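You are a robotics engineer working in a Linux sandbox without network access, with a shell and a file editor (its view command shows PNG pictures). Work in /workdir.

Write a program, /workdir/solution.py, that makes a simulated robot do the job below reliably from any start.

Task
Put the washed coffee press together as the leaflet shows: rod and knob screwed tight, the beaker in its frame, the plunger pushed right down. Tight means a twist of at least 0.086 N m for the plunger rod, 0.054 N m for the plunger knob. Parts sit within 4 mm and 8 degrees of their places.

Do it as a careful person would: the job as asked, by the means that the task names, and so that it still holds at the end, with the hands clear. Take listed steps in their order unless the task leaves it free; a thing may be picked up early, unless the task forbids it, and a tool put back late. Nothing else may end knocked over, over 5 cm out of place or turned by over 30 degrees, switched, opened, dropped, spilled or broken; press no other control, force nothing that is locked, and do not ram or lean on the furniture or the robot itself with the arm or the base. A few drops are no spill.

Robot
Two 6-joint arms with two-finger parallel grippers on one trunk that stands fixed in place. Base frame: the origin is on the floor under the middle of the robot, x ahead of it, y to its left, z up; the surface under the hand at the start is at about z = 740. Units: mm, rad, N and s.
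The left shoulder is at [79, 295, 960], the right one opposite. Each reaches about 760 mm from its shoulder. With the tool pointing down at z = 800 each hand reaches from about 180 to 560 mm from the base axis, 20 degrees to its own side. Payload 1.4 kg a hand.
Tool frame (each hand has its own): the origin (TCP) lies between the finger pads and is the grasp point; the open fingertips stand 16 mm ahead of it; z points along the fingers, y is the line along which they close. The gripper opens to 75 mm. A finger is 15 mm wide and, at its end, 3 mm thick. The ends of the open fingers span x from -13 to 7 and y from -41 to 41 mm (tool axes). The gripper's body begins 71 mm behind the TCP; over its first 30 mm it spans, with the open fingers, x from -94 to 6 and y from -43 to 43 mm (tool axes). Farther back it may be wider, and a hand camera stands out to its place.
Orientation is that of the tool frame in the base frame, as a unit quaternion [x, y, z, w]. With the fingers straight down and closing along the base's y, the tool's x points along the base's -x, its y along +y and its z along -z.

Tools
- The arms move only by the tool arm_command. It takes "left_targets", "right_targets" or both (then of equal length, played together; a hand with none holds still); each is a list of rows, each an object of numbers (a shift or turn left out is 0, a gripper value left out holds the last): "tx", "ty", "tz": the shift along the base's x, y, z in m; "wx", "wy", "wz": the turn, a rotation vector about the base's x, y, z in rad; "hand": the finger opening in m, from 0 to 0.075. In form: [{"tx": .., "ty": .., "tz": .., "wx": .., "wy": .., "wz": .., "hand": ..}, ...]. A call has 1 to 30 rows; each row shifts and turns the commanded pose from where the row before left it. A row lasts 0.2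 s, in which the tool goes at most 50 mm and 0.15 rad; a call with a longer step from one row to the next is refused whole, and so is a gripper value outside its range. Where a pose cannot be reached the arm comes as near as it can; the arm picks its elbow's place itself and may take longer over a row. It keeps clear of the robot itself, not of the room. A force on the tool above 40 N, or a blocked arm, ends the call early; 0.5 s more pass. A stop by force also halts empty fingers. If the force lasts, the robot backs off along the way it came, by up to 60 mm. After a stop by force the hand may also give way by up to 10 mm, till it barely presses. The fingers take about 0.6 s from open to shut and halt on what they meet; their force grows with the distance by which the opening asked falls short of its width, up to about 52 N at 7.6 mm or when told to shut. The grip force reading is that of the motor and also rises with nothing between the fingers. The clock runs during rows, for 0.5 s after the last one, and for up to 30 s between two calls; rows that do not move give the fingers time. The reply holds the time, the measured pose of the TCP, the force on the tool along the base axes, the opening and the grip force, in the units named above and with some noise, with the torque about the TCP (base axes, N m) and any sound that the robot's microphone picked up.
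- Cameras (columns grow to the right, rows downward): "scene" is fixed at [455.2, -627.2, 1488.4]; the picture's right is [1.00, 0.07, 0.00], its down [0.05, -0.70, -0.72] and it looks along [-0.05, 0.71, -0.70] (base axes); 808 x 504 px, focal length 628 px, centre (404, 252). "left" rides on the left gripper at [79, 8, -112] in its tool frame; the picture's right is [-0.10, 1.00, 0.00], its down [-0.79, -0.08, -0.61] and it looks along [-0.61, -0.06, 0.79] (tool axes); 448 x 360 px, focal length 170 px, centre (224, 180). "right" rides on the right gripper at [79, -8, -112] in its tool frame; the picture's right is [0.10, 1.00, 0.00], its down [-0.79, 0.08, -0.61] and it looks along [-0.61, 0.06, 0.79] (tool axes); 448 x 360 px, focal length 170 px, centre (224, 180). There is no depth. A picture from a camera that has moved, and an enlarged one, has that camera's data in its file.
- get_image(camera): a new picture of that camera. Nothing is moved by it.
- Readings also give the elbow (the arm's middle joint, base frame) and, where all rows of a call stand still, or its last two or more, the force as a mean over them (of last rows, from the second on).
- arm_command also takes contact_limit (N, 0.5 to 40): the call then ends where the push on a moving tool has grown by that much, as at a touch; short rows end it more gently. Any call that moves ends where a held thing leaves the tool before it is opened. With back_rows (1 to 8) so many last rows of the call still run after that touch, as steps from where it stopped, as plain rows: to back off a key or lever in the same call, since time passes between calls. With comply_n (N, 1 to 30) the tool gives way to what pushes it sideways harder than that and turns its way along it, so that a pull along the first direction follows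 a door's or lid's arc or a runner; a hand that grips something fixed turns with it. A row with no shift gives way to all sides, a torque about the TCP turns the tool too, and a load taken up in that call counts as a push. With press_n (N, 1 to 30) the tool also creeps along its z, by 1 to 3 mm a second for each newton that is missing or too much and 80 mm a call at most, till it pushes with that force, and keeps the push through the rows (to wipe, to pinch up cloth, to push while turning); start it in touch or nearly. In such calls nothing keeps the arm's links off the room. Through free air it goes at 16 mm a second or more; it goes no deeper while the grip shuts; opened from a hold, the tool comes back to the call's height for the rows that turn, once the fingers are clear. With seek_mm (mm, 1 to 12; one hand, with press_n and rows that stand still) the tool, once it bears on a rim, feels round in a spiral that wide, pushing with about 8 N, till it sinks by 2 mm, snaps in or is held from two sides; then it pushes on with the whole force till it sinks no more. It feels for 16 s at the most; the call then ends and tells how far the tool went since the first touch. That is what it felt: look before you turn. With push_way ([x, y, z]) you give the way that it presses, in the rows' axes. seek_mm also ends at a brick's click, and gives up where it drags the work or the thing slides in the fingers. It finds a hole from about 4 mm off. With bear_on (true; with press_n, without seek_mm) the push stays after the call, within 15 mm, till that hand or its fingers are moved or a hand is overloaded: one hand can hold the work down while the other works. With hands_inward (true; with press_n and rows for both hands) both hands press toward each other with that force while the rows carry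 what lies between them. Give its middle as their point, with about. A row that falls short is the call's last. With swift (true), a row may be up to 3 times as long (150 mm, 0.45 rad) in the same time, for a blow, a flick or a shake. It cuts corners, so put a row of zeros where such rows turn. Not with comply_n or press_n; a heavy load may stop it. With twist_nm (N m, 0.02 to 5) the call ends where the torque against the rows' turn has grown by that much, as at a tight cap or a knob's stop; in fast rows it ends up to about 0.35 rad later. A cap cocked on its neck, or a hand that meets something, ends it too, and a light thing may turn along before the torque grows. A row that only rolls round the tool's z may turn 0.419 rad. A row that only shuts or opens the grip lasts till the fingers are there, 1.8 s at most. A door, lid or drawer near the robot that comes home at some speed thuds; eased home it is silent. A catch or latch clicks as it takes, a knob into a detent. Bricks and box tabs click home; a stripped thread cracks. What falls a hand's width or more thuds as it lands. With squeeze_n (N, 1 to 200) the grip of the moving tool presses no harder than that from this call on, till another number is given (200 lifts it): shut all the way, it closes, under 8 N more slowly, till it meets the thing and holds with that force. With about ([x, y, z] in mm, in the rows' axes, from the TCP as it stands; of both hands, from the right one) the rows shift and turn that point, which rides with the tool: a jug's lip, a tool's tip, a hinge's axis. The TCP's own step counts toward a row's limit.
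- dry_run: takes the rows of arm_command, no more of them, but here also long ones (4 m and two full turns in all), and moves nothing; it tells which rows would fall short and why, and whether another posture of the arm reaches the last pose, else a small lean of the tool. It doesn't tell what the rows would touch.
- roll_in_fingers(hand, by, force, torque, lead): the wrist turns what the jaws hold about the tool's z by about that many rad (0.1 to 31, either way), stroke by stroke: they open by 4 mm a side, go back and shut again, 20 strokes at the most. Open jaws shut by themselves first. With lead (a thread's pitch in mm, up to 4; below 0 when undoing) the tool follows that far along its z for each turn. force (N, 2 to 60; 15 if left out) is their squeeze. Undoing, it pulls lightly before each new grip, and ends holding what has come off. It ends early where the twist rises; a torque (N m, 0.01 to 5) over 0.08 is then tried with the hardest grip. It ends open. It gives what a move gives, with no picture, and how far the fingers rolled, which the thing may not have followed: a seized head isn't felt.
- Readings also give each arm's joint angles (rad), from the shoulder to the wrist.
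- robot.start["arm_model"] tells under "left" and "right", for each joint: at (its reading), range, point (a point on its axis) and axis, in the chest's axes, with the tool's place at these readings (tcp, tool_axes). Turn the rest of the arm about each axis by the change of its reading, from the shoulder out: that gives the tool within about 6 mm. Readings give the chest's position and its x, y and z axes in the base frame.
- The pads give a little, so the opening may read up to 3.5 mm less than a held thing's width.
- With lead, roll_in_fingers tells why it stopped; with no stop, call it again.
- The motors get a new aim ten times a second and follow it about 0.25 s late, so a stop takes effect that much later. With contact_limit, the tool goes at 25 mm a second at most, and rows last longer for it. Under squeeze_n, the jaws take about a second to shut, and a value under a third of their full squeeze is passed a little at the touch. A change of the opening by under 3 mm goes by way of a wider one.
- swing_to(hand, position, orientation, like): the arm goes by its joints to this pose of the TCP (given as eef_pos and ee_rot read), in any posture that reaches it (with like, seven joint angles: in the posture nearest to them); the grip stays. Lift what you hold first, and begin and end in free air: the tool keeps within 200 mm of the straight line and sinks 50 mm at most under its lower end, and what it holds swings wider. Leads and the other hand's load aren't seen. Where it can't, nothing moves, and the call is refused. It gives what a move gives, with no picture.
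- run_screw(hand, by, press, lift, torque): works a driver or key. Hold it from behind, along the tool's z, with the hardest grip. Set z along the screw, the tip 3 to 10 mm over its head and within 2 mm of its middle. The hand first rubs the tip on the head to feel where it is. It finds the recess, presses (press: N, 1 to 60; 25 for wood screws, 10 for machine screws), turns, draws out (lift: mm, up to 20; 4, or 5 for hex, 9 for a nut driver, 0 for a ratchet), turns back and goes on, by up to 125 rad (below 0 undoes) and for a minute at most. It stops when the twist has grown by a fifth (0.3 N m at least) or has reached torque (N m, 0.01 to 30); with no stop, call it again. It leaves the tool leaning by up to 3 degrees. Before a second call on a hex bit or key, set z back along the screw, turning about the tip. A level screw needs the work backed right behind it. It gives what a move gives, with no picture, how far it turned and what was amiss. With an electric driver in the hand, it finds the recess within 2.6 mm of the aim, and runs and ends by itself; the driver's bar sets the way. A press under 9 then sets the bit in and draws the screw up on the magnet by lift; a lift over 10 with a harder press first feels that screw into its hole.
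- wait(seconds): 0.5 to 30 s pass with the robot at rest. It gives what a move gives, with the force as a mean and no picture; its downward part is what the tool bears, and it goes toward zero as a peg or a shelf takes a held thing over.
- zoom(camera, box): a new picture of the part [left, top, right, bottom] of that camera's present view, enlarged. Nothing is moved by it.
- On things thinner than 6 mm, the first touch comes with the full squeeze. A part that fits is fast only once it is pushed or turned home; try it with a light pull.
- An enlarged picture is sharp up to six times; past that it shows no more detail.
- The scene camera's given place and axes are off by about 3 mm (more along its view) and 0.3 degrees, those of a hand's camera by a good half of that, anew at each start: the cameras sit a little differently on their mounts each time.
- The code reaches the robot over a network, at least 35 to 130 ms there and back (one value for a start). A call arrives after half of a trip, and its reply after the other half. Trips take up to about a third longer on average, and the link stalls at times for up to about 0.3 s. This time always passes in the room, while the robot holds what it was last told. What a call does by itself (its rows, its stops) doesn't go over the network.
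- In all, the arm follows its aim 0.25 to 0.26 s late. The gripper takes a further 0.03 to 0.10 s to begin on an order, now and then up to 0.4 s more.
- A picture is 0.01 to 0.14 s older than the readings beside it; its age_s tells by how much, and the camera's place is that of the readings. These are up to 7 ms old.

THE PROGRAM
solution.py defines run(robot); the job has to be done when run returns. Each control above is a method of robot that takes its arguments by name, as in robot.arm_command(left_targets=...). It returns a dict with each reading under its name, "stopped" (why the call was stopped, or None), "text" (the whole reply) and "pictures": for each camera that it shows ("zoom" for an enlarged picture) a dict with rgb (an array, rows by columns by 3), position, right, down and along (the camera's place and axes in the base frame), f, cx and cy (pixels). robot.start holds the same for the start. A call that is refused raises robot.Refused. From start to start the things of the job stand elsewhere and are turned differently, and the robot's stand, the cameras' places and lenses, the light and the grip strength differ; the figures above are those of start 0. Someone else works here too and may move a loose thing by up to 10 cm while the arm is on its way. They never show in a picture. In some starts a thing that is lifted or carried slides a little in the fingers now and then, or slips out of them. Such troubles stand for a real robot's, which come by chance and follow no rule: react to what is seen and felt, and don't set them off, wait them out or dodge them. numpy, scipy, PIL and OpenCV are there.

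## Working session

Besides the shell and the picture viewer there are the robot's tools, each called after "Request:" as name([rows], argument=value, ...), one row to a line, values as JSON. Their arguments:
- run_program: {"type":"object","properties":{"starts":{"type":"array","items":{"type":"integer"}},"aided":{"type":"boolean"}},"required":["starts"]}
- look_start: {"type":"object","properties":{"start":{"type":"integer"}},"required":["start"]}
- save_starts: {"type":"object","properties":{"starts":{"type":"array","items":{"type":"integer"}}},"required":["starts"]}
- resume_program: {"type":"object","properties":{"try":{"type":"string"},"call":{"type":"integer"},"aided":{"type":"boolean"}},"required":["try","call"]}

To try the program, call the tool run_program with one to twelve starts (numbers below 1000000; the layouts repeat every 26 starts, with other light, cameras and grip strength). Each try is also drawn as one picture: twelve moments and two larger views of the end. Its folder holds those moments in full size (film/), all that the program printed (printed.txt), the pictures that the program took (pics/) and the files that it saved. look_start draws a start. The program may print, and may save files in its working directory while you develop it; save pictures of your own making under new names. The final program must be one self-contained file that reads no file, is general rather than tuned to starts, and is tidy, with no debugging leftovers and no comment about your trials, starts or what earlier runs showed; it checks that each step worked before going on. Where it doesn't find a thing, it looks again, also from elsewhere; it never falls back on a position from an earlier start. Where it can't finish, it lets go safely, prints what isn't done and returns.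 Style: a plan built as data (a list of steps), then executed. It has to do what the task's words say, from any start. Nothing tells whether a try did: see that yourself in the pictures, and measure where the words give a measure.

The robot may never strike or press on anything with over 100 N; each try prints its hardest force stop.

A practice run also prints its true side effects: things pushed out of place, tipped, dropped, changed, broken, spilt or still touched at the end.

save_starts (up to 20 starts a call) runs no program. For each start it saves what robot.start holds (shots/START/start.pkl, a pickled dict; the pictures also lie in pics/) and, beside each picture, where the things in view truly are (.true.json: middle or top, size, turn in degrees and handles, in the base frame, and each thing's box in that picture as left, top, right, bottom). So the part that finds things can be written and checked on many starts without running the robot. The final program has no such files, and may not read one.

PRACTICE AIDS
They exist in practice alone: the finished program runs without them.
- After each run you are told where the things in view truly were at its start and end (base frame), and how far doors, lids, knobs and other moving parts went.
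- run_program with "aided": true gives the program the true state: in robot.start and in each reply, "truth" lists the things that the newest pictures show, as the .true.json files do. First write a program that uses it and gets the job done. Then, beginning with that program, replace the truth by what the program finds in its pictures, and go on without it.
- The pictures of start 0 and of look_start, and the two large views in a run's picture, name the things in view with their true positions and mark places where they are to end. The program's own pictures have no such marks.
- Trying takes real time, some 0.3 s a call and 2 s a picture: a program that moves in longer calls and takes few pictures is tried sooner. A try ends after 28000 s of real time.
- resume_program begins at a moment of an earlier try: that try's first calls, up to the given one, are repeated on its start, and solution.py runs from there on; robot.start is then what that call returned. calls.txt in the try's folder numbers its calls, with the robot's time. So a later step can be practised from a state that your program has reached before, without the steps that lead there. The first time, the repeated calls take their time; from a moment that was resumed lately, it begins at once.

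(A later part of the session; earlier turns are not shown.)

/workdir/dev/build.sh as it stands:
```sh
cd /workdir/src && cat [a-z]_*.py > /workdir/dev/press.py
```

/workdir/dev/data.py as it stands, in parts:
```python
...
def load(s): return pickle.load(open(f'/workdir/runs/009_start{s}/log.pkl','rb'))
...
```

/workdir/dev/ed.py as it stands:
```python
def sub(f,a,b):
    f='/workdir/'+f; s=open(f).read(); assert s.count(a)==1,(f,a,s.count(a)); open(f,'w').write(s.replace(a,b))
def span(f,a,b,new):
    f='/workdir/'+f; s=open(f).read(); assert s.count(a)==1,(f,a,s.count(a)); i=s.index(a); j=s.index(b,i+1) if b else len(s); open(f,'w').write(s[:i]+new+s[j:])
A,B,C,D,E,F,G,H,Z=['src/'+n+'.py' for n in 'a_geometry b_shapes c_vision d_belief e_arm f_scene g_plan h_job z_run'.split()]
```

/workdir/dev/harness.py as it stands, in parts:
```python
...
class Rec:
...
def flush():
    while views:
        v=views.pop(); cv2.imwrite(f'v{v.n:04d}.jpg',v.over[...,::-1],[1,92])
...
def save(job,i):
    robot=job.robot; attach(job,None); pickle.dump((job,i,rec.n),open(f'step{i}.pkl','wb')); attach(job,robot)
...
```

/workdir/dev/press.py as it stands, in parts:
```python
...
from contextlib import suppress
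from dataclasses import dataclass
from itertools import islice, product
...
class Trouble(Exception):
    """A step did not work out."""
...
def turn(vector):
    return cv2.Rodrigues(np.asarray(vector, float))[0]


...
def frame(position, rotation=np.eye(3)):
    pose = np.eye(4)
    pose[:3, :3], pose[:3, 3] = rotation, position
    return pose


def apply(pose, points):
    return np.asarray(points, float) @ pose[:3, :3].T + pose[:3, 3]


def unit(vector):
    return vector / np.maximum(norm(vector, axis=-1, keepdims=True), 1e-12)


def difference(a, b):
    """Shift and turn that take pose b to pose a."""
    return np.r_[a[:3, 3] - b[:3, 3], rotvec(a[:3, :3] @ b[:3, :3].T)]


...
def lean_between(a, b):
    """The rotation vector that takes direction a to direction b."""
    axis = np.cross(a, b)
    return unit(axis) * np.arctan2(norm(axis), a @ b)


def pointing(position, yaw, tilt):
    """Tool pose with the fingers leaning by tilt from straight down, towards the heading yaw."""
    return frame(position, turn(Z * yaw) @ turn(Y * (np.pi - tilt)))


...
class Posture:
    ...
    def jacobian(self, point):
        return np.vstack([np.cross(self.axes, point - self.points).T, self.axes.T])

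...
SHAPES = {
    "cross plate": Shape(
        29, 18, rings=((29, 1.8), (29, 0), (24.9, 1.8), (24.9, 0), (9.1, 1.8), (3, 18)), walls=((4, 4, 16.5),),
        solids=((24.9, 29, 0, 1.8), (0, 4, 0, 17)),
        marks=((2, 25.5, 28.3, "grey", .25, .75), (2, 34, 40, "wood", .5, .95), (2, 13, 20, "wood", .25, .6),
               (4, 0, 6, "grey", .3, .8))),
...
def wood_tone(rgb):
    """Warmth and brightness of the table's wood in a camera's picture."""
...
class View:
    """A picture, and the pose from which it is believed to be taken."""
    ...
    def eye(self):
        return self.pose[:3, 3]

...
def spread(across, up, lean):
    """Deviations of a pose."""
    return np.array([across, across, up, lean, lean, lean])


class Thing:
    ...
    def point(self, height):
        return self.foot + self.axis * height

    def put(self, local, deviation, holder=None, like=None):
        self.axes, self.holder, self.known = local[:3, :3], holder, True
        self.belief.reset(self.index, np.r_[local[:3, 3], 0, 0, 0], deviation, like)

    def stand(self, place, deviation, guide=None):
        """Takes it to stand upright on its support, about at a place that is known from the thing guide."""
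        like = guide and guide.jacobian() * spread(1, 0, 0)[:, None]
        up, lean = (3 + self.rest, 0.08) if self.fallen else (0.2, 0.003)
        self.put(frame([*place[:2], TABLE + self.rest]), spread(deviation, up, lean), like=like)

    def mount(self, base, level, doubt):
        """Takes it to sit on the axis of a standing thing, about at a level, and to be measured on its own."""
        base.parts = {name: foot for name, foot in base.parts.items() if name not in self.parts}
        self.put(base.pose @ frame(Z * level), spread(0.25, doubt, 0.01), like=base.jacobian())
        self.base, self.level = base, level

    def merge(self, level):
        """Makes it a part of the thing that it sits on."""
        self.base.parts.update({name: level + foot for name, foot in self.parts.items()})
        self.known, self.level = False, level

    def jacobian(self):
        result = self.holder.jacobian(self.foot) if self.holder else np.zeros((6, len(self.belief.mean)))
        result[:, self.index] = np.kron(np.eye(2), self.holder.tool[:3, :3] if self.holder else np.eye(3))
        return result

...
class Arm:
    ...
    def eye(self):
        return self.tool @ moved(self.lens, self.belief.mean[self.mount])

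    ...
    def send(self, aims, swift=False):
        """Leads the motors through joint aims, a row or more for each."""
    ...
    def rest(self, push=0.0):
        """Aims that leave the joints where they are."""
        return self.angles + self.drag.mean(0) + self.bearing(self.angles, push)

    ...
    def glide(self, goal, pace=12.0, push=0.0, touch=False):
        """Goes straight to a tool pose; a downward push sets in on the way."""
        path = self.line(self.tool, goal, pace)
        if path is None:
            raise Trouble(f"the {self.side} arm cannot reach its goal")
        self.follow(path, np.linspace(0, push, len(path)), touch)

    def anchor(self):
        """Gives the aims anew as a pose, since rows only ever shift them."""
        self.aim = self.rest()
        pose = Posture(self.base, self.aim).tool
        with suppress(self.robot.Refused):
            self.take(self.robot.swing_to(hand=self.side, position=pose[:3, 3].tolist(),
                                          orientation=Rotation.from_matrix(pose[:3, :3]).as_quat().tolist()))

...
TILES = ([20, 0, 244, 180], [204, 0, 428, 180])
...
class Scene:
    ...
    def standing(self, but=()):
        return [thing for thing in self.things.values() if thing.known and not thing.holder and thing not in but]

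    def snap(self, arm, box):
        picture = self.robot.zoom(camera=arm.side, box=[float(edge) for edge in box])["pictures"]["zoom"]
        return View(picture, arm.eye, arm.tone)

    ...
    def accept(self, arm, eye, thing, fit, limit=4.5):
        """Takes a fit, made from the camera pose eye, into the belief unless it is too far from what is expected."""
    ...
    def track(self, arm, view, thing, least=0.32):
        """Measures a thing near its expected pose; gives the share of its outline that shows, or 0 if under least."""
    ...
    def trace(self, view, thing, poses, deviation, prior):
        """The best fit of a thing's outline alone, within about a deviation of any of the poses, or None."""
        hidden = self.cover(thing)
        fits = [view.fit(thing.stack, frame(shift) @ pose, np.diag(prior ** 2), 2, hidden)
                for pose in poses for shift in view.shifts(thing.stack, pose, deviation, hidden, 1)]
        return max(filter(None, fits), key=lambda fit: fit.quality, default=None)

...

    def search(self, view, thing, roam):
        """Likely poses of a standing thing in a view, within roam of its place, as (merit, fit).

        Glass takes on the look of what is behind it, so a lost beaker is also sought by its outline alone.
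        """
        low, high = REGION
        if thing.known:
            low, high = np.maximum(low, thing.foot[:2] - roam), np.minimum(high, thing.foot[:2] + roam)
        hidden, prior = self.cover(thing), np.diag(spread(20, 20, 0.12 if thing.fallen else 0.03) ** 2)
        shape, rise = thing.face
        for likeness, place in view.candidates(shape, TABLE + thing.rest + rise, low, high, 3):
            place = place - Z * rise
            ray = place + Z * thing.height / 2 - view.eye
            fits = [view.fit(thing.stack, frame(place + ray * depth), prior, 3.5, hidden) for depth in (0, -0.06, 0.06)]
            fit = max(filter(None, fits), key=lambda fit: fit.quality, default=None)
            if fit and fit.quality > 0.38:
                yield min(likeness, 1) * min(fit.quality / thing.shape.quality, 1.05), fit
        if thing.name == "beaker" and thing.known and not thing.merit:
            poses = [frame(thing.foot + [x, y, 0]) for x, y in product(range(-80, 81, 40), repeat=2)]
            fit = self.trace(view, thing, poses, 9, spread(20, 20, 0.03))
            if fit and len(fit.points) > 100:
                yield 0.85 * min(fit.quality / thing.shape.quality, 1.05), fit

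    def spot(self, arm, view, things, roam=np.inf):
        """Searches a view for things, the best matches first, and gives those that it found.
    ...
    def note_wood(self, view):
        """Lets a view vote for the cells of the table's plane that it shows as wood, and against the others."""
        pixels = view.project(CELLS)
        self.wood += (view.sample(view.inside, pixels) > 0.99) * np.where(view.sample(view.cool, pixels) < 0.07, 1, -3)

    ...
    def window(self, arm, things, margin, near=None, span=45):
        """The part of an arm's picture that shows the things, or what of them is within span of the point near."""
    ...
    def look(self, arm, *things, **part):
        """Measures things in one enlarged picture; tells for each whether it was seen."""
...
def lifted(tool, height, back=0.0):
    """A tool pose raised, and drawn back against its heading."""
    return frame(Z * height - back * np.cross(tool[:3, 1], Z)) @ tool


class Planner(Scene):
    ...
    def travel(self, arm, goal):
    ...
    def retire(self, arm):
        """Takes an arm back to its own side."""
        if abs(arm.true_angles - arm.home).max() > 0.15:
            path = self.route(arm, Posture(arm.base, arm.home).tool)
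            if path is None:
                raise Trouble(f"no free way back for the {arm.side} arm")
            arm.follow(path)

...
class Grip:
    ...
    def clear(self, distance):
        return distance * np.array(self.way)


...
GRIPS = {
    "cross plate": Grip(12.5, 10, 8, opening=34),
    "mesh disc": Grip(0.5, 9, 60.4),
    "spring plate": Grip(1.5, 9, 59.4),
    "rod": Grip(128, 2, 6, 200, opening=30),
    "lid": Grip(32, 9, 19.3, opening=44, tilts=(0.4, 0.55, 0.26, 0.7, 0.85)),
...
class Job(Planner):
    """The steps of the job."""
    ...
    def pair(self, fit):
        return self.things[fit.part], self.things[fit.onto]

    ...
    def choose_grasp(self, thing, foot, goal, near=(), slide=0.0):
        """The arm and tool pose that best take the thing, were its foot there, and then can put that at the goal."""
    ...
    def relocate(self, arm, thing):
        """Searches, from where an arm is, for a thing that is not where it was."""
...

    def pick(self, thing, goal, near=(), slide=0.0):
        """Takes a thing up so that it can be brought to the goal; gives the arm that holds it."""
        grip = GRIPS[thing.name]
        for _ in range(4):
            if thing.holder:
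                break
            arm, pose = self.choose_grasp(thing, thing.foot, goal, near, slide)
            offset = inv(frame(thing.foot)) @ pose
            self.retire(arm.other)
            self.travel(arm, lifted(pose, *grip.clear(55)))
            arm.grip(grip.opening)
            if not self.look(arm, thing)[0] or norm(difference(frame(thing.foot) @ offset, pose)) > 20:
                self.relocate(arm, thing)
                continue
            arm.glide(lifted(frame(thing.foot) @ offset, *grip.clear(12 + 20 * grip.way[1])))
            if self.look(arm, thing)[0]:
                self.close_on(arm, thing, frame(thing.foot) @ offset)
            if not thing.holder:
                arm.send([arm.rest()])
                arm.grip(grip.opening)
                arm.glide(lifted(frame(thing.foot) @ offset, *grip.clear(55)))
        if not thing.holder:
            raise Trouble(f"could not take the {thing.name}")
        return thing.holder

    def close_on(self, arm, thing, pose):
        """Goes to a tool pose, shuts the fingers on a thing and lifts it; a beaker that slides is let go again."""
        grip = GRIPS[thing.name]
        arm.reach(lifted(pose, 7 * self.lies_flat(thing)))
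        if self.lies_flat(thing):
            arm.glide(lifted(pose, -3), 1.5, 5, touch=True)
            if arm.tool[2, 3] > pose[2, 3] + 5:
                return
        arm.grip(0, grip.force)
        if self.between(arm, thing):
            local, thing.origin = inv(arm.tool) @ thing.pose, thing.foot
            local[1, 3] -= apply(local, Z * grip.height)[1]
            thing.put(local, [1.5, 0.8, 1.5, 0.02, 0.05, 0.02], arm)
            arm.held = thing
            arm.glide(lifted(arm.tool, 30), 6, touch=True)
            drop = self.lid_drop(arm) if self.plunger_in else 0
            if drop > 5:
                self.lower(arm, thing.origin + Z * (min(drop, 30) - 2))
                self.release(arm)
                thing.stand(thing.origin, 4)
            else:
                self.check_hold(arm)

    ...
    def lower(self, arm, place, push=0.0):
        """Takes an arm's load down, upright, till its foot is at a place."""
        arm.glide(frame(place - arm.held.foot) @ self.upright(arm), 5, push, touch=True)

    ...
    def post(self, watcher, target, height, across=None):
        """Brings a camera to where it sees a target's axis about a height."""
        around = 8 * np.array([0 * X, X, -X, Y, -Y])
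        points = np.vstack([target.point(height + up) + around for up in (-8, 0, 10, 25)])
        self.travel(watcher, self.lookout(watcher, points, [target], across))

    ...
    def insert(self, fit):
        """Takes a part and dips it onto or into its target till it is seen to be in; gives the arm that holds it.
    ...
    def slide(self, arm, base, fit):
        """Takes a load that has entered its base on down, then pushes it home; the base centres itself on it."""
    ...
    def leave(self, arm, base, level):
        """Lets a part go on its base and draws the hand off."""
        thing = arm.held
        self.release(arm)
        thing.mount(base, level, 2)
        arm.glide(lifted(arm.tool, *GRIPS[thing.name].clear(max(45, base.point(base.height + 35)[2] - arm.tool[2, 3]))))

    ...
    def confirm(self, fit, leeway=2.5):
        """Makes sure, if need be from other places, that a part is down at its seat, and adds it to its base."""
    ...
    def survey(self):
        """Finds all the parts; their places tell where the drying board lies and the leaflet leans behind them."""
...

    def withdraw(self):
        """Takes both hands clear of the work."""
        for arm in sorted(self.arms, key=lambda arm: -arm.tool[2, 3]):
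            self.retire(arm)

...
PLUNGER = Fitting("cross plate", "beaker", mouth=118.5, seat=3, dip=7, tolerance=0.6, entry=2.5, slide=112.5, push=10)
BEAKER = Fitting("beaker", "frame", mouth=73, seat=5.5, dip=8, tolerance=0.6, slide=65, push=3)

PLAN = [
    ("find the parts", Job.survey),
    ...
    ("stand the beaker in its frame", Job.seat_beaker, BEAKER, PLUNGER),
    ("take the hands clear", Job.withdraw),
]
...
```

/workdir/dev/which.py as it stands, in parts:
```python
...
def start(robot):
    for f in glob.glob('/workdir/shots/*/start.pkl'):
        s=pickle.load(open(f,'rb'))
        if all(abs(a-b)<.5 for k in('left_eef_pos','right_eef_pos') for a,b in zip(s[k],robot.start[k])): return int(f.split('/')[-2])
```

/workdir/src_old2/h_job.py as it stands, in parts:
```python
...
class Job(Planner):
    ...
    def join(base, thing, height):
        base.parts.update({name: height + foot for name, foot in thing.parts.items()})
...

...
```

```bash
cd /workdir; cat > solution.py <<'E'
def run(robot):
    print(robot.start.get("stopped"))
    print(robot.start["text"][:900])
E
cat src/c_vision.py | sed -n 1,165p; cat dev/dev_solution.py; cat dev/t_res.py; tail -45 runs/056_start236/log.txt | cut -c1-170
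```

```text
# ---------------------------------------------------------------- reading pictures

Fit = namedtuple("Fit", "pose covariance quality points weights")


def warmth(rgb):
    """Red over blue: high on wood, low on steel, and the same in shadow."""
    smooth = cv2.GaussianBlur(rgb.astype(np.float32), (0, 0), 0.8) + 8
    return np.log(smooth[..., 0] / smooth[..., 2])


def wood_tone(rgb):
    """Warmth and brightness of the table's wood in a camera's picture."""
    values = warmth(rgb)
    wood = (values > 0.3) & (values < 0.9)
    if wood.mean() < 0.01:
        return 0.55, 120.0
    tone = np.percentile(values[wood], 70)
    return tone, np.median(rgb.mean(2)[wood & (abs(values - tone) < 0.06)])


def grain(image):
    """The cosine and sine of twice the direction across the edges at each pixel; small where there is no edge."""
    dx, dy = cv2.Sobel(image, -1, 1, 0) / 8, cv2.Sobel(image, -1, 0, 1) / 8
    xx, yy, xy = (cv2.GaussianBlur(p.sum(2), (0, 0), 0.8) for p in (dx * dx, dy * dy, dx * dy))
    return np.array([xx - yy, 2 * xy]) / (xx + yy + 0.035 ** 2)


class View:
    """A picture, and the pose from which it is believed to be taken."""

    def __init__(self, picture, pose, tone):
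        wood, light = tone
        self.pose, self.focal = pose, picture["f"]
        self.centre = np.array([picture["cx"], picture["cy"]]) - 0.5
        self.rgb = picture["rgb"]
        smooth = cv2.GaussianBlur(self.rgb.astype(np.float32), (0, 0), 0.6)
        bright, self.cool = smooth.mean(2) / light, wood - warmth(self.rgb)
        self.grey = np.clip((self.cool - 0.08) / 0.3, 0, 1)
        self.dark = np.clip((0.62 - bright) / 0.2, 0, 1)
        self.colour = np.dstack([bright, 2 * (smooth[..., 0] - np.exp(wood - 0.5) * smooth[..., 2]) / light])
        self.rough = np.dstack([0.3 * np.minimum(bright, 1.2), np.clip(self.cool / 0.5, 0, 1)])
        self.inside = np.ones(bright.shape)

    @property
    def eye(self):
        return self.pose[:3, 3]

    def project(self, points):
        local = (np.asarray(points, float) - self.eye) @ self.pose[:3, :3]
        return self.centre + self.focal * local[..., :2] / np.maximum(local[..., 2:], 1)

    @staticmethod
    def sample(image, pixels):
        pixels = pixels.astype(np.float32)
        return cv2.remap(image.astype(np.float32), pixels[..., 0], pixels[..., 1], cv2.INTER_LINEAR)

    def likeness(self, shape, foot, xs, ys):
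        """How well an upright shape's marks match, for each place on a grid."""
        step, result = xs[1] - xs[0], 1.0
        marks = [mark for mark in shape.marks if mark[3] != "wood" or foot < TABLE + 60]
        for height, inner, outer, look, poor, good in marks:
            pixels = self.project(np.stack(np.broadcast_arrays(xs[None], ys[:, None], foot + height), -1))
            inside = self.sample(self.inside, pixels)
            span = np.arange(-int(outer / step) - 2, int(outer / step) + 3) * step
            radius, angle = np.hypot(span, span[:, None]), np.arctan2(span[:, None], span)
            ring = np.clip(1 + np.minimum(radius - inner, outer - radius) / step, 0, 1)

            def mean(image, weight=1.0):
                kernel = (ring * weight / ring.sum()).astype(np.float32)
                return cv2.filter2D(image, -1, kernel, borderType=cv2.BORDER_CONSTANT)

            if look == "rim":
                cosine, sine = grain(self.sample(self.colour, pixels)) * cv2.erode(inside, np.ones((5, 5)))
                share = mean(cosine, np.cos(2 * angle)) + mean(sine, np.sin(2 * angle))
            else:
                mask = self.sample(self.grey if look in ("grey", "wood") else self.dark, pixels)
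                share = mean((1 - mask if look in ("wood", "lit") else mask) * inside)
            share = (share / np.maximum(mean(inside), 0.75) - poor) / (good - poor)
            result = result * np.clip(np.minimum(share, 0.9 + 0.1 * share), 0, None)
        return result ** (1 / len(marks))

    def candidates(self, shape, foot, low, high, count):
        """The best places, with their likeness, for an upright shape within a rectangle."""
        step, pad = 1.5, 34
        xs, ys = (np.arange(a - pad * step, b + pad * step, step) for a, b in zip(low, high))
        score = cv2.GaussianBlur(self.likeness(shape, foot, xs, ys).astype(np.float32), (0, 0), 0.7)
        score, xs, ys = score[pad:-pad, pad:-pad], xs[pad:-pad], ys[pad:-pad]
        for _ in range(count):
            row, column = np.unravel_index(score.argmax(), score.shape)
            if score[row, column] < 0.45:
                return
            yield float(score[row, column]), np.array([xs[column], ys[row], foot])
            score[np.hypot(xs - xs[column], ys[:, None] - ys[row]) < 20] = 0

    def outline(self, stack, pose, hidden):
        """Points and directions, in its own frame, along the edges that a stack of shapes turns to the eye."""
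        eye, points, tangents, solids = apply(inv(pose), self.eye), [], [], []

        def circle(centre, radius, u=X, v=Y):
            angle = np.linspace(0, 2 * np.pi, int(14 + 2.4 * radius), endpoint=False)[:, None]
            points.append(centre + radius * (np.cos(angle) * u + np.sin(angle) * v))
            tangents.append(np.cos(angle) * v - np.sin(angle) * u)

        for shape, foot in stack:
            solids += [(a, b, foot + low, foot + high) for a, b, low, high in shape.solids]
            for radius, height in shape.rings:
                circle(Z * (foot + height), radius)
            for (radius, low, high), side in product(shape.walls, (1, -1)):
                angle = np.arctan2(eye[1], eye[0]) + side * np.arccos(min(1, radius / np.hypot(*eye[:2])))
                heights = foot + np.linspace(low, high, int(4 + (high - low) / 2.5))[:, None]
                points.append([radius * np.cos(angle), radius * np.sin(angle), 0] + heights * Z)
                tangents.append(0 * heights + Z)
            if shape.ball:
                radius, centre = shape.ball[0], Z * (foot + shape.ball[1])
                ray = eye - centre
                sine, across = radius / norm(ray), unit(np.cross(ray, [0.01, 0, 1]))
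                for u in (across, np.cross(unit(ray), across)):
                    circle(centre + ray * sine ** 2, radius * np.sqrt(1 - sine ** 2), u, np.cross(unit(ray), u))
            if shape.holes:
                count, pitch, radius, height = shape.holes
                angles = np.linspace(0, 2 * np.pi, 96, endpoint=False)
                tracks = apply(pose, [np.c_[out * np.cos(angles), out * np.sin(angles), 0 * angles + foot + height]
                                      for out in pitch + radius * np.array([0, -1.4, 1.3])])
                middle, inner, outer = self.sample(self.colour, self.project(tracks))
                odd = np.minimum(norm(middle - inner, axis=1), norm(middle - outer, axis=1))
                phase = np.angle(np.exp(1j * count * angles) @ (odd * ~hidden(tracks[0], self.eye)))
                for angle in (phase + 2 * np.pi * np.arange(count)) / count:
                    circle(np.array([pitch * np.cos(angle), pitch * np.sin(angle), foot + height]), radius)
        points, tangents = np.vstack(points), np.vstack(tangents)
        free = ~hidden_by_solids(solids, points, eye, -0.1)
        return points[free], tangents[free]

    def shifts(self, stack, pose, deviation, hidden, count):
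        """The shifts across the view, of about that deviation, that best lay a stack's outline on edges."""
        points, tangents = self.outline(stack, pose, hidden)
        points, tangents = apply(pose, points), tangents @ pose[:3, :3].T
        seen = ~hidden(points, self.eye) & ((points - self.eye) @ self.pose[:3, 2] > 30)
        if seen.sum() < 12:
            return
        points, tangents = points[seen], tangents[seen]
        step = np.median((points - self.eye) @ self.pose[:3, 2]) / self.focal
        scale = min(1, 1.3 * step)
        image = grain(cv2.resize(self.colour, None, fx=scale, fy=scale, interpolation=cv2.INTER_AREA))
        along = unit(self.project(points + 0.1 * tangents) - self.project(points)) @ [1j, 1]
        reach = int(np.clip(3 * deviation, 4, 30) * scale / step)
        grid = np.mgrid[-reach:reach + 1, -reach:reach + 1].reshape(2, -1).T
        pixels = (self.project(points) + 0.5) * scale - 0.5 + grid[:, None]
        score = self.sample(image[0], pixels) @ (along ** 2).real - self.sample(image[1], pixels) @ (along ** 2).imag
        grid = grid * step / scale
        score = score / len(points) - 0.01 * (norm(grid, axis=1) / deviation) ** 2
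        for _ in range(count):
            best = grid[score.argmax()]
            yield self.pose[:3, :2] @ best
            score[norm(grid - best, axis=1) < 2.5] = -np.inf

    def edges(self, points, tangents, reach, image):
        """For each outline point: its normal in the picture, the distance to the nearest edge, and a weight."""
        pixels = self.project(points)
        along = unit(self.project(points + 0.1 * tangents) - pixels)
        normal = along[:, ::-1] * [1, -1]
        step = max(0.5, reach / 4)
        offsets = np.arange(-12, 13) * step
        line = pixels[:, None] + offsets[:, None] * normal[:, None]
        profile = sum(self.sample(image, line + k * along[:, None]) for k in (-1.2, 0, 1.2)) / 3
import sys; sys.path.insert(0,'/workdir/dev')
import harness as H, hooks
def run(robot): H.run(robot)
import sys,glob,pickle; sys.path.insert(0,'/workdir/dev')
from press import *
np.set_printoptions(precision=2,suppress=True,linewidth=200)
def load(run,n):
    job,side,pic=pickle.load(open(sorted(glob.glob(f'/workdir/runs/{run}*'))[-1]+f'/s{n:04d}.pkl','rb')); arm=job.arms[side=='right']
    for n,t in job.things.items(): t.shape=SHAPES[n]
    return job,arm,View(pic,arm.eye,arm.tone)
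if __name__=='__main__':
  for a in sys.argv[2:]:
    run,n=a.split(':'); job,arm,v=load(run,int(n)); t=job.things[sys.argv[1]]
    cov,ac=job.doubt(arm,t); f=v.fit(t.stack,t.pose,4*cov+np.diag(spread(.5,.5,.005)**2),3,job.cover(t))
    R=np.kron(np.eye(2),v.pose[:3,:3].T); k=np.array([1,1,1,57,57,57])
    print(a,arm.side,'q%.2f'%f.quality,'res',R@difference(f.pose,t.pose)*k,'sd fit',np.sqrt(np.diag(R@f.covariance@R.T))*k,'sd prior',np.sqrt(np.diag(R@cov@R.T))*k,'dist %.0f'%norm(t.foot-v.eye))
[994]    r plunge NO q0.20 n63 s-1.0 sd33.8 
[994]    r frame NO - sd2.2 
[994]    r beaker NO q0.07 n41 s-1.0 sd1.9 
[994]    spot r []
[995]    r plunge NO q0.22 n65 s-1.0 sd33.8 
[995]    r frame ok q0.77 n200 s1.5 sd2.2 [-0.1  0.  -0. ]
[995]    r beaker NO q0.09 n48 s-1.0 sd0.8 
[995]    spot r []
[998]   travel l [400. 230. 980.] miss [ 0.3 -0.9 -0.1 -0.2  0.1 -0.1]
[999]    l plunge NO q0.25 n256 s-1.0 sd33.9 
[999]    l frame ok q0.71 n111 s0.9 sd2.7 [-0.1  0.1 -0. ]
[999]    l beaker ok q0.47 n58 s0.8 sd1.0 [ 0. -0.  0.]
[999]    spot l []
[1000]    l plunge NO - sd33.7 
[1000]    l frame NO - sd0.5 
[1000]    l beaker NO - sd0.7 
[1000]    spot l []
[1003]   travel r [ 400. -230.  980.] miss [-1.3  0.  -0.5 -0.1  0.6  0.2]
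[1004]    r plunge NO q0.28 n111 s-1.0 sd33.8 
[1004]    r frame ok q0.66 n230 s1.2 sd2.0 [-0.1  0.1 -0. ]
[1004]    r beaker ok q0.52 n203 s2.0 sd0.8 [0.1 0.2 0. ]
[1004]    spot r []
[1005]    r plunge NO - sd33.7 
[1005]    r frame ok q0.64 n127 s0.9 sd0.3 [ 0.  0. -0.]
[1005]    r beaker NO - sd0.3 
[1005]    spot r []
[1008]   travel l [260. 200. 980.] miss [ 0.  -0.5 -0.3  0.  -0.4  0. ]
[1009]    l plunge NO - sd33.9 
[1009]    l frame NO - sd2.9 
[1009]    l beaker NO - sd3.2 
[1009]    spot l []
[1010]    l plunge NO - sd33.9 
[1010]    l frame NO - sd2.9 
[1010]    l beaker NO - sd3.2 
[1010]    spot l []
[1013]   travel r [ 260. -200.  980.] miss [ 1.8 -0.2  0.6 -0.5 -0.4  0.2]
[1014]    r plunge NO q0.29 n154 s-1.0 sd33.8 
[1014]    r frame NO - sd2.2 
[1014]    r beaker ok q0.64 n220 s0.7 sd2.0 [-0.1 -0.1  0. ]
[1014]    spot r []
[1015]    r plunge NO - sd33.8 
[1015]    r frame NO - sd0.8 
[1015]    r beaker NO - sd0.3 
[1015]    spot r []
[1015] GIVE UP the plunger is not where it was
```

Request:
resume_program(try="057_start271", call=494)

```text
start 271: the program ran to its end; ended at 844 s after 0 calls; force stops 0; side effects: none; picture: runs/058_start271/film.png
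truly, at the start (base frame, mm): cross plate middle [402.0, 51.0, 749.0], turned -89.0 degrees; mesh disc middle [321.0, 215.0, 759.0], turned -107.0 degrees; spring plate middle [411.0, 188.0, 760.0], turned -107.0 degrees; press lid middle [364.0, -47.0, 759.0], turned 75.0 degrees; glass beaker middle [521.0, -210.0, 799.0], turned -159.0 degrees; press frame middle [525.0, -49.0, 793.0], turned 145.0 degrees; plunger rod middle [488.0, 164.0, 822.0], turned 163.0 degrees; plunger knob middle [419.0, -154.0, 752.0], turned 74.0 degrees; drying board middle [397.0, 192.0, 749.0], turned -107.0 degrees; tea towel middle [386.0, -407.0, 757.0]; pizza box lid flap middle [435.0, 377.0, 741.0], turned to 0.0 degrees (shut 90.0, open 0.0); pizza box right lid wing middle [326.0, 487.0, 741.0], turned to 0.0 degrees (shut 90.0, open 0.0)
truly, at the end (base frame, mm): cross plate middle [498.0, -226.0, 759.0], turned 60.0 degrees; mesh disc middle [496.0, -227.0, 752.0], turned -5.0 degrees; spring plate middle [497.0, -227.0, 755.0], turned -6.0 degrees; press lid middle [523.0, -214.0, 874.0], turned 39.0 degrees; glass beaker middle [495.0, -227.0, 799.0], turned -163.0 degrees; press frame middle [525.0, -49.0, 793.0], turned 145.0 degrees; plunger rod middle [513.0, -218.0, 829.0], turned -115.0 degrees; plunger knob middle [531.0, -210.0, 905.0], turned 19.0 degrees; tea towel middle [386.0, -407.0, 757.0]; yellow napkin middle [627.0, -411.0, 755.0]; leaflet middle [735.0, 3.0, 873.0], turned -94.0 degrees
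truly, parts that move: pizza box lid flap turns from 90 (shut) to 0 (open) degrees: 0 at the start, 0 to 0 on the way, 0 at the end; pizza box right lid wing turns from 90 (shut) to 0 (open) degrees: 0 at the start, 0 to 0 on the way, 0 at the end; pizza box lid turns from 90 (shut) to 0 (open) degrees: 0 at the start, 0 to 0 on the way, 0 at the end; pizza box left lid wing turns from 90 (shut) to 0 (open) degrees: 0 at the start, 0 to 0 on the way, 0 at the end; pizza box back wall turns from 90 (shut) to 0 (open) degrees: -0 at the start, -0 to -0 on the way, -0 at the end
stopped in row 10 (left hand): the held thing left the tool; the commanded pose is now the measured one
clock: 843.5
left_eef_pos: [522.6, -203.1, 1001.1]
left_ee_rot: [0.321, 0.761, -0.235, 0.513]
left_wrist_force: [3.7, -4.7, 1.5]
left_moment: [0.03, -0.02, -0.02]
left_opening: 11.9
left_grasp_force: 0.0
left_joint angles: [0.824, 0.88, 0.0, 0.927, 0.136, 1.567, 0.03]
left_elbow: [211.8, 138.6, 1127.7]
right_eef_pos: [290.0, -298.0, 1031.1]
right_ee_rot: [-0.022, 0.984, -0.01, 0.174]
right_wrist_force: [-1.3, 0.0, -0.6]
right_moment: [0.02, 0.01, -0.02]
right_opening: 44.7
right_grasp_force: 0.2
right_joint angles: [0.028, -0.293, 0.0, 1.868, 1.218, 1.59, -0.021]
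right_elbow: [6.6, -302.4, 1212.0]
left joints allow a turn about the tool's z of: [2.094, -1.92]
chest position: [-0.1, -0.0, 960.2]
chest axes: [[1.0, 0.0, 0.0], [0.0, 1.0, 0.0], [0.0, 0.0, 1.0]]
stopped in row 10 (left hand): the held thing left the tool; the commanded pose is now the measured one
```

```bash
cd /workdir; cp fallback_057.py solution.py
```

```text
(no output)
```

```bash
cd /workdir/dev; python3 - <<'E'
from ed import *
sub(F,'''    def search(self, view, thing, roam):''','''    def leans(self, arm, thing):
        """Whether the plunger is seen to lean in the beaker, with its lid out on the rim; measures it like that."""
        view, foot = self.snap(arm, self.window(arm, [thing], 35)), thing.base.point(thing.level + 7)
        self.track(arm, view, thing.base)
        poses = [frame(foot, turn(turn(Z * angle) @ X * 0.24)) for angle in np.arange(16) * np.pi / 8]
        fit = self.trace(view, thing, poses, 3, spread(3, 2, 0.02))
        if not fit or fit.quality < 0.4:
            return False
        lean = lean_between(Z, unit(apply(fit.pose, Z * thing.height) - foot))
        thing.put(frame(foot, turn(lean)), spread(1.5, 2, 0.025), like=thing.base.jacobian())
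        return self.accept(arm, view.pose, thing, fit)

    def search(self, view, thing, roam):''')
span(H,'''    def pick(self, thing, goal''','''    def close_on(''','''    def pick(self, thing, goal, near=(), slide=0.0):
        """Takes a thing up so that it can be brought to the goal; gives the arm that holds it."""
        grip = GRIPS[thing.name]

        def plumb():
            return thing.point(grip.height) - Z * grip.height if thing.base else thing.foot

        for _ in range(4):
            if thing.holder:
                break
            arm, pose = self.choose_grasp(thing, plumb(), goal, near, slide)
            offset = inv(frame(plumb())) @ pose
            self.retire(arm.other)
            self.travel(arm, lifted(pose, *grip.clear(55)))
            arm.grip(grip.opening)
            if not self.look(arm, thing)[0] or norm(difference(frame(plumb()) @ offset, pose)) > 20:
                self.relocate(arm, thing)
                continue
            arm.glide(lifted(frame(plumb()) @ offset, *grip.clear(12 + 20 * grip.way[1])))
            if self.look(arm, thing)[0]:
                self.close_on(arm, thing, frame(plumb()) @ offset)
            if not thing.holder:
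                arm.send([arm.rest()])
                arm.grip(grip.opening)
                arm.glide(lifted(frame(plumb()) @ offset, *grip.clear(55)))
        if not thing.holder:
            raise Trouble(f"could not take the {thing.name}")
        return thing.holder

''')
sub(H,'''    def withdraw(self):''','''    def check_plunger(self, fit):
        """Makes sure that plunger and lid are still in place; if a slip has left them leaning, sets them in anew."""
        plunger, base = self.pair(fit)
        on_rim, self.plunger_in = fit.mouth - fit.seat - 12.5, False
        if not plunger.holder:
            plunger.parts["lid"], plunger.fallen = on_rim, False
            plunger.mount(base, fit.seat, 2)
            with suppress(Trouble):
                return self.confirm(fit)
            plunger.parts["lid"] += 6
            self.find_leaning(fit)
        arm = self.pick(plunger, base.point(fit.seat), [base])
        self.lower(arm, base.point(fit.seat + 25))
        plunger.parts["lid"] = on_rim
        self.slide(arm, base, fit)
        self.leave(arm, base, fit.seat)
        self.confirm(fit)

    def withdraw(self):''')
sub(H,'''    @staticmethod
    def stroke(''','''    def find_leaning(self, fit):
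        """Looks with one hand after the other for a plunger that leans in the beaker."""
        plunger, base = self.pair(fit)
        for watcher in self.arms:
            plunger.mount(base, fit.seat, 2)
            with suppress(Trouble):
                self.retire(watcher.other)
                self.post(watcher, base, fit.mouth + 15)
                if self.leans(watcher, plunger):
                    return
        raise Trouble("the lid and the knob are not seen on the beaker")

    @staticmethod
    def stroke(''')
sub(Z,'''slide=65, push=3)
''','''slide=65, push=3)
FRAMED_PLUNGER = replace(PLUNGER, onto="frame", mouth=PLUNGER.mouth + BEAKER.seat, seat=PLUNGER.seat + BEAKER.seat)
''')
sub(Z,'''    ("take the hands clear"''','''    ("see that the lid is still on and the plunger right down", Job.check_plunger, FRAMED_PLUNGER),
    ("take the hands clear"''')
sub(A,'from dataclasses import dataclass','from dataclasses import dataclass, replace')
E
sh build.sh; head -30 /workdir/src/a_geometry.py; grep -n "def close_on" -B4 -A2 press.py; grep -n "def turn\|def lean_between" -A4 press.py
cat > /workdir/dev/res271.py <<'E'
import sys; sys.path.insert(0,'/workdir/dev')
import harness as H, hooks, pickle
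from press import *
def run(robot):
    robot.start['pictures']={s:robot.get_image(camera=s)['pictures'][s] for s in ('left','right')}
    from PIL import Image
    import glob
    H.rec=H.Rec(robot)
    job=Job(H.rec); T=job.things
    for a in job.arms:
        f=sorted(glob.glob(f'/workdir/runs/057_start271/pics/*_{a.side}.png'))
        if f: a.tone=wood_tone(np.array(Image.open(f[0]).convert('RGB')))
        a.anchor()
    places={'cross plate':(402,51),'mesh disc':(321,215),'spring plate':(411,188),'lid':(364,-47),'beaker':(521,-210),'frame':(540,-58),'rod':(488,164),'knob':(419,-154)}
    for n,p in places.items(): T[n].stand(p,3); T[n].merit=3
    T['frame'].handle=np.array([np.cos(2.53),np.sin(2.53),0])
    job.survey()
    for n in ('mesh disc','spring plate','rod','lid','knob'): T[n].base,T[n].known=T['cross plate'],False
    p=T['cross plate']; p.name='plunger'; job.plunger_parts={'cross plate':0,'mesh disc':2.1,'spring plate':3.2,'rod':7,'lid':12,'knob':148}
    p.base,p.parts=T['beaker'],{'rod':7,'knob':148}; T['beaker'].parts['lid']=106; p.merge(3); job.plunger_in=True
    T['beaker'].stand((495,-227),3)
    for a in job.arms:
        job.retire(a.other); a.grip(75)
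        job.travel(a,pointing([310,140*a.outward,1010],-.2*a.outward,.5))
        for box in TILES:
            v=job.snap(a,box)
            job.spot(a,v,[T['frame']],70)
            for t in job.standing(): job.track(a,v,t)
            v.pose=a.eye; job.note_wood(v)
    H.save(job,11); H.flush()
    import os; os.rename('step11.pkl','made.pkl')
    H.run(robot,'made.pkl')
E
cp /workdir/dev/res271.py /workdir/solution.py; python3 -c "import press"
```

```text
"""Puts a coffee press together with two soft arms, guided by their hand cameras.

PLAN, at the end of the file, lists the steps. The parts are found by laying their known outlines on the edges in the
pictures. Every sighting feeds one filter, which holds the poses of the parts and the errors of the arms' readings.
While one hand sets a part on another, the other hand's camera watches from the side. Each step checks its result by
sight or by twist; after a mishap the hands draw back, the table is searched again, and the step is taken up anew.

Lengths are in mm, angles in rad, forces in N, twists in N m; poses are 4 x 4 matrices in the base frame.
"""
from collections import namedtuple
from contextlib import suppress
from dataclasses import dataclass, replace
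from itertools import islice, product

import cv2
import numpy as np
from numpy.linalg import inv, norm
from scipy.spatial.transform import Rotation

TABLE = 740.0
X, Y, Z = np.eye(3)


class Trouble(Exception):
    """A step did not work out."""


# ---------------------------------------------------------------- geometry

def turn(vector):
1506-        if not thing.holder:
1507-            raise Trouble(f"could not take the {thing.name}")
1508-        return thing.holder
1509-
1510:    def close_on(self, arm, thing, pose):
1511-        """Goes to a tool pose, shuts the fingers on a thing and lifts it; a beaker that slides is let go again."""
1512-        grip = GRIPS[thing.name]
30:def turn(vector):
31-    return cv2.Rodrigues(np.asarray(vector, float))[0]
32-
33-
34-def rotvec(matrix):
--
66:def lean_between(a, b):
67-    """The rotation vector that takes direction a to direction b."""
68-    axis = np.cross(a, b)
69-    return unit(axis) * np.arctan2(norm(axis), a @ b)
70-
```

```bash
cd /workdir/dev; cat > t_fin.py <<'E'
import sys,glob,pickle,re,os; sys.path.insert(0,'/workdir/dev')
from press import *
from multiprocessing import Pool
def one(d):
    log=open(d+'/log.txt').read()
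    if ' END ' not in log or 'STEP 11' not in log: return None
    out=[]
    for f in sorted(glob.glob(d+'/s[0-9]*.pkl'))[-2:]:
        job,side,pic=pickle.load(open(f,'rb')); arm=job.arms[side=='right']; T=job.things
        for n,t in T.items(): t.shape=SHAPES[n]
        if T['beaker'].base is None: continue
        T['beaker'].merge(5.5); p=T['cross plate']; p.parts['lid']=103
        T['frame'].stand(T['frame'].foot,2,T['frame']); p.mount(T['frame'],8.5,2.5)
        v=View(pic,arm.eye,arm.tone)
        a=job.track(arm,v,T['frame']); b=job.track(arm,v,p)
        out.append('%s z%d base %.2f top %.2f level %.1f'%(side[0],arm.eye[2,3],a,b,(p.foot-T['frame'].foot)[2]))
    return os.path.basename(d)+' '+' | '.join(out)
if __name__=='__main__':
    for r in Pool(4).map(one,sorted(glob.glob('/workdir/runs/05[46]_*'))):
        if r: print(r)
E
OMP_NUM_THREADS=1 timeout 100 python3 t_fin.py
```

```text
054_start221 l z993 base 0.57 top 0.47 level 7.9 | r z799 base 0.44 top 0.54 level 10.1
054_start222 l z993 base 0.56 top 0.47 level 7.5 | r z802 base 0.52 top 0.54 level 8.8
054_start223 l z995 base 0.47 top 0.50 level 8.7 | r z794 base 0.53 top 0.57 level 9.8
054_start224 l z911 base 0.51 top 0.48 level 7.7 | r z796 base 0.44 top 0.45 level 10.0
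054_start225 l z994 base 0.53 top 0.50 level 7.3 | r z795 base 0.47 top 0.49 level 8.1
054_start227 l z995 base 0.53 top 0.49 level 7.8 | r z791 base 0.50 top 0.52 level 8.5
054_start228 l z797 base 0.47 top 0.47 level 9.1 | r z964 base 0.53 top 0.46 level 7.3
054_start229 l z794 base 0.45 top 0.53 level 8.9 | r z995 base 0.52 top 0.48 level 7.4
054_start231 l z794 base 0.42 top 0.53 level 9.1 | r z1000 base 0.58 top 0.47 level 8.4
054_start232 l z996 base 0.59 top 0.46 level 8.7 | r z795 base 0.52 top 0.56 level 9.9
056_start234 l z994 base 0.52 top 0.47 level 7.8 | r z796 base 0.44 top 0.52 level 8.3
056_start235 l z996 base 0.59 top 0.51 level 7.9 | r z790 base 0.48 top 0.55 level 8.6
056_start239 l z789 base 0.50 top 0.45 level 9.0 | r z994 base 0.54 top 0.48 level 7.5
056_start241 l z995 base 0.54 top 0.46 level 7.8 | r z795 base 0.53 top 0.52 level 8.6
056_start242 l z787 base 0.44 top 0.53 level 9.4 | r z996 base 0.54 top 0.52 level 7.7
056_start243 l z791 base 0.52 top 0.47 level 9.0 | r z963 base 0.42 top 0.47 level 7.6
056_start244 l z992 base 0.51 top 0.49 level 7.3 | r z791 base 0.49 top 0.52 level 9.7
056_start246 l z959 base 0.54 top 0.47 level 8.1 | r z790 base 0.51 top 0.49 level 8.9
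056_start250 l z912 base 0.52 top 0.49 level 7.9 | r z795 base 0.49 top 0.45 level 8.8
```

Request:
resume_program(try="057_start271", call=494)

```text
start 271: the program ran to its end; ended at 1039 s after 113 calls; force stops 0; side effects: none; picture: runs/059_start271/film.png
truly, at the start (base frame, mm): cross plate middle [402.0, 51.0, 749.0], turned -89.0 degrees; mesh disc middle [321.0, 215.0, 759.0], turned -107.0 degrees; spring plate middle [411.0, 188.0, 760.0], turned -107.0 degrees; press lid middle [364.0, -47.0, 759.0], turned 75.0 degrees; glass beaker middle [521.0, -210.0, 799.0], turned -159.0 degrees; press frame middle [525.0, -49.0, 793.0], turned 145.0 degrees; plunger rod middle [488.0, 164.0, 822.0], turned 163.0 degrees; plunger knob middle [419.0, -154.0, 752.0], turned 74.0 degrees; drying board middle [397.0, 192.0, 749.0], turned -107.0 degrees; tea towel middle [386.0, -407.0, 757.0]; pizza box lid flap middle [435.0, 377.0, 741.0], turned to 0.0 degrees (shut 90.0, open 0.0); pizza box right lid wing middle [326.0, 487.0, 741.0], turned to 0.0 degrees (shut 90.0, open 0.0)
truly, at the end (base frame, mm): press lid middle [523.0, -214.0, 874.0], turned 39.0 degrees; glass beaker middle [495.0, -227.0, 799.0], turned -163.0 degrees; press frame middle [525.0, -49.0, 793.0], turned 145.0 degrees; plunger knob middle [531.0, -210.0, 905.0], turned 19.0 degrees; tea towel middle [386.0, -407.0, 757.0]; drying board middle [397.0, 192.0, 749.0], turned -107.0 degrees; pizza box lid flap middle [435.0, 377.0, 741.0], turned to 0.0 degrees (shut 90.0, open 0.0); pizza box right lid wing middle [326.0, 487.0, 741.0], turned to 0.0 degrees (shut 90.0, open 0.0); pizza box lid middle [435.0, 491.0, 741.0], turned to 0.0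 degrees (shut 90.0, open 0.0); pizza box left lid wing middle [544.0, 487.0, 741.0], turned to 0.0 degrees (shut 90.0, open 0.0); yellow napkin middle [627.0, -411.0, 755.0]
truly, parts that move: pizza box lid flap turns from 90 (shut) to 0 (open) degrees: 0 at the start, 0 to 0 on the way, 0 at the end; pizza box right lid wing turns from 90 (shut) to 0 (open) degrees: 0 at the start, 0 to 0 on the way, 0 at the end; pizza box lid turns from 90 (shut) to 0 (open) degrees: 0 at the start, 0 to 0 on the way, 0 at the end; pizza box left lid wing turns from 90 (shut) to 0 (open) degrees: 0 at the start, 0 to 0 on the way, 0 at the end; pizza box back wall turns from 90 (shut) to 0 (open) degrees: -0 at the start, -0 to -0 on the way, -0 at the end
[110] step 11 the beaker is not where it was
```

```bash
cd /workdir; cp fallback_057.py solution.py; grep -n "STEP\|TROUBLE\|FAIL\|END\|GIVE" runs/059_start271/log.txt | cut -c1-200; sed -n '/STEP 12/,$p' runs/059_start271/log.txt | cut -c1-150 | head -90
```

```text
17:[13] STEP 11 stand the beaker in its frame t 0 17:58:14
26:[19] TROUBLE the beaker is not where it was ['seat_beaker', 'stack', 'insert', 'present', 'pick', 'relocate']
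48:[35] TROUBLE the beaker is not where it was ['seat_beaker', 'stack', 'insert', 'present', 'pick', 'relocate']
70:[51] TROUBLE the beaker is not where it was ['seat_beaker', 'stack', 'insert', 'present', 'pick', 'relocate']
92:[67] TROUBLE the beaker is not where it was ['seat_beaker', 'stack', 'insert', 'present', 'pick', 'relocate']
114:[83] TROUBLE the beaker is not where it was ['seat_beaker', 'stack', 'insert', 'present', 'pick', 'relocate']
136:[99] TROUBLE the beaker is not where it was ['seat_beaker', 'stack', 'insert', 'present', 'pick', 'relocate']
150:[110] GIVE UP the beaker is not where it was
```

```bash
cd /workdir; head -48 runs/059_start271/log.txt | cut -c1-150; python3 - <<'E'
import glob,os
from PIL import Image, ImageDraw
f=sorted(glob.glob('runs/059_start271/v*.jpg'))[:8]
W,H=400,322
im=Image.new('RGB',(W*4,H*2))
for i,x in enumerate(f): im.paste(Image.open(x).convert('RGB').resize((W,H)),(W*(i%4),H*(i//4)))
im.save('/tmp/m.png')
E
```

```text
[3]   grip l 75 -> 74.5
[5]   travel l [ 310.  140. 1010.] miss [-0.1 -0.  -1.4  0.1  0.2  0. ]
[6]    spot l []
[6]    l frame ok q0.60 n233 s1.0 sd36.0 [ 0.3 -0.1 -0. ]
[6]    l beaker NO q0.34 n320 s-1.0 sd5.5 
[7]    spot l []
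[7]    l frame NO - sd0.4 
[7]    l beaker NO - sd5.5 
[9]   grip r 75 -> 74.7
[11]   travel r [ 310. -140. 1010.] miss [-1.9  1.2 -2.   0.1  0.5  0.1]
[12]    spot r [('frame', 541, -58, 3.9)]
[12]    r frame ok q0.66 n186 s0.5 sd0.4 [ 0.   0.1 -0. ]
[12]    r beaker NO q0.34 n379 s-1.0 sd4.3 
[13]    spot r [('frame', 541, -58, 4.9)]
[13]    r frame ok q0.66 n226 s0.3 sd0.2 [ 0.  0. -0.]
[13]    r beaker NO - sd4.2 
[13] STEP 11 stand the beaker in its frame t 0 17:58:14
[13] grasp beaker left tilt 1.18 [-50.5  62.8  72.5 -22.8   0.    0. ]
[16]   travel l [ 454.7 -178.2  817.4] miss [ 2.4  2.3  0.5  0.7 -0.5  0.4]
[17]   grip l 75.0 -> 74.5
[18]    l beaker NO q0.39 n279 s-1.0 sd16.4 
[18]    spot l []
[18] RELOCATE beaker
[19]    l beaker NO q0.38 n280 s-1.0 sd16.7 
[19]    spot l []
[19] TROUBLE the beaker is not where it was ['seat_beaker', 'stack', 'insert', 'present', 'pick', 'relocate']
[19] RECOVER
[21]   grip l 75.0 -> 74.5
[22]   glide l miss [ 1.1 -0.5  4.1 -0.1 -0.1  0.1]
[23]   glide l miss [ 0.5 -0.7  3.3 -0.2 -0.2 -0. ]
[24]   glide l miss [ 0.1 -0.9  3.3 -0.2 -0.1 -0. ]
[26]   grip r 75.0 -> 74.7
[28]   travel l [ 310.  140. 1010.] miss [ 0.8 -0.8  0.4  0.1  0.1  0.3]
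[29]    l frame ok q0.66 n85 s1.0 sd6.2 [-1.1 -0.   0. ]
[29]    l beaker ok q0.65 n86 s1.9 sd9.2 [-2.4  3.9  0. ]
[29]    spot l []
[30]    l frame NO - sd0.6 
[30]    l beaker NO - sd1.1 
[30]    spot l []
[30] grasp beaker left tilt 1.18 [-50.4  61.8  74.5 -23.9  -0.   -0. ]
[32]   travel l [ 452.3 -174.3  817.4] miss [-0.  -0.1  1.3 -0.5 -0.3  0.2]
[33]   grip l 75.0 -> 74.5
[34]    l beaker NO q0.34 n298 s-1.0 sd14.3 
[34]    spot l []
[34] RELOCATE beaker
[35]    l beaker NO q0.35 n296 s-1.0 sd14.7 
[35]    spot l []
[35] TROUBLE the beaker is not where it was ['seat_beaker', 'stack', 'insert', 'present', 'pick', 'relocate']
```

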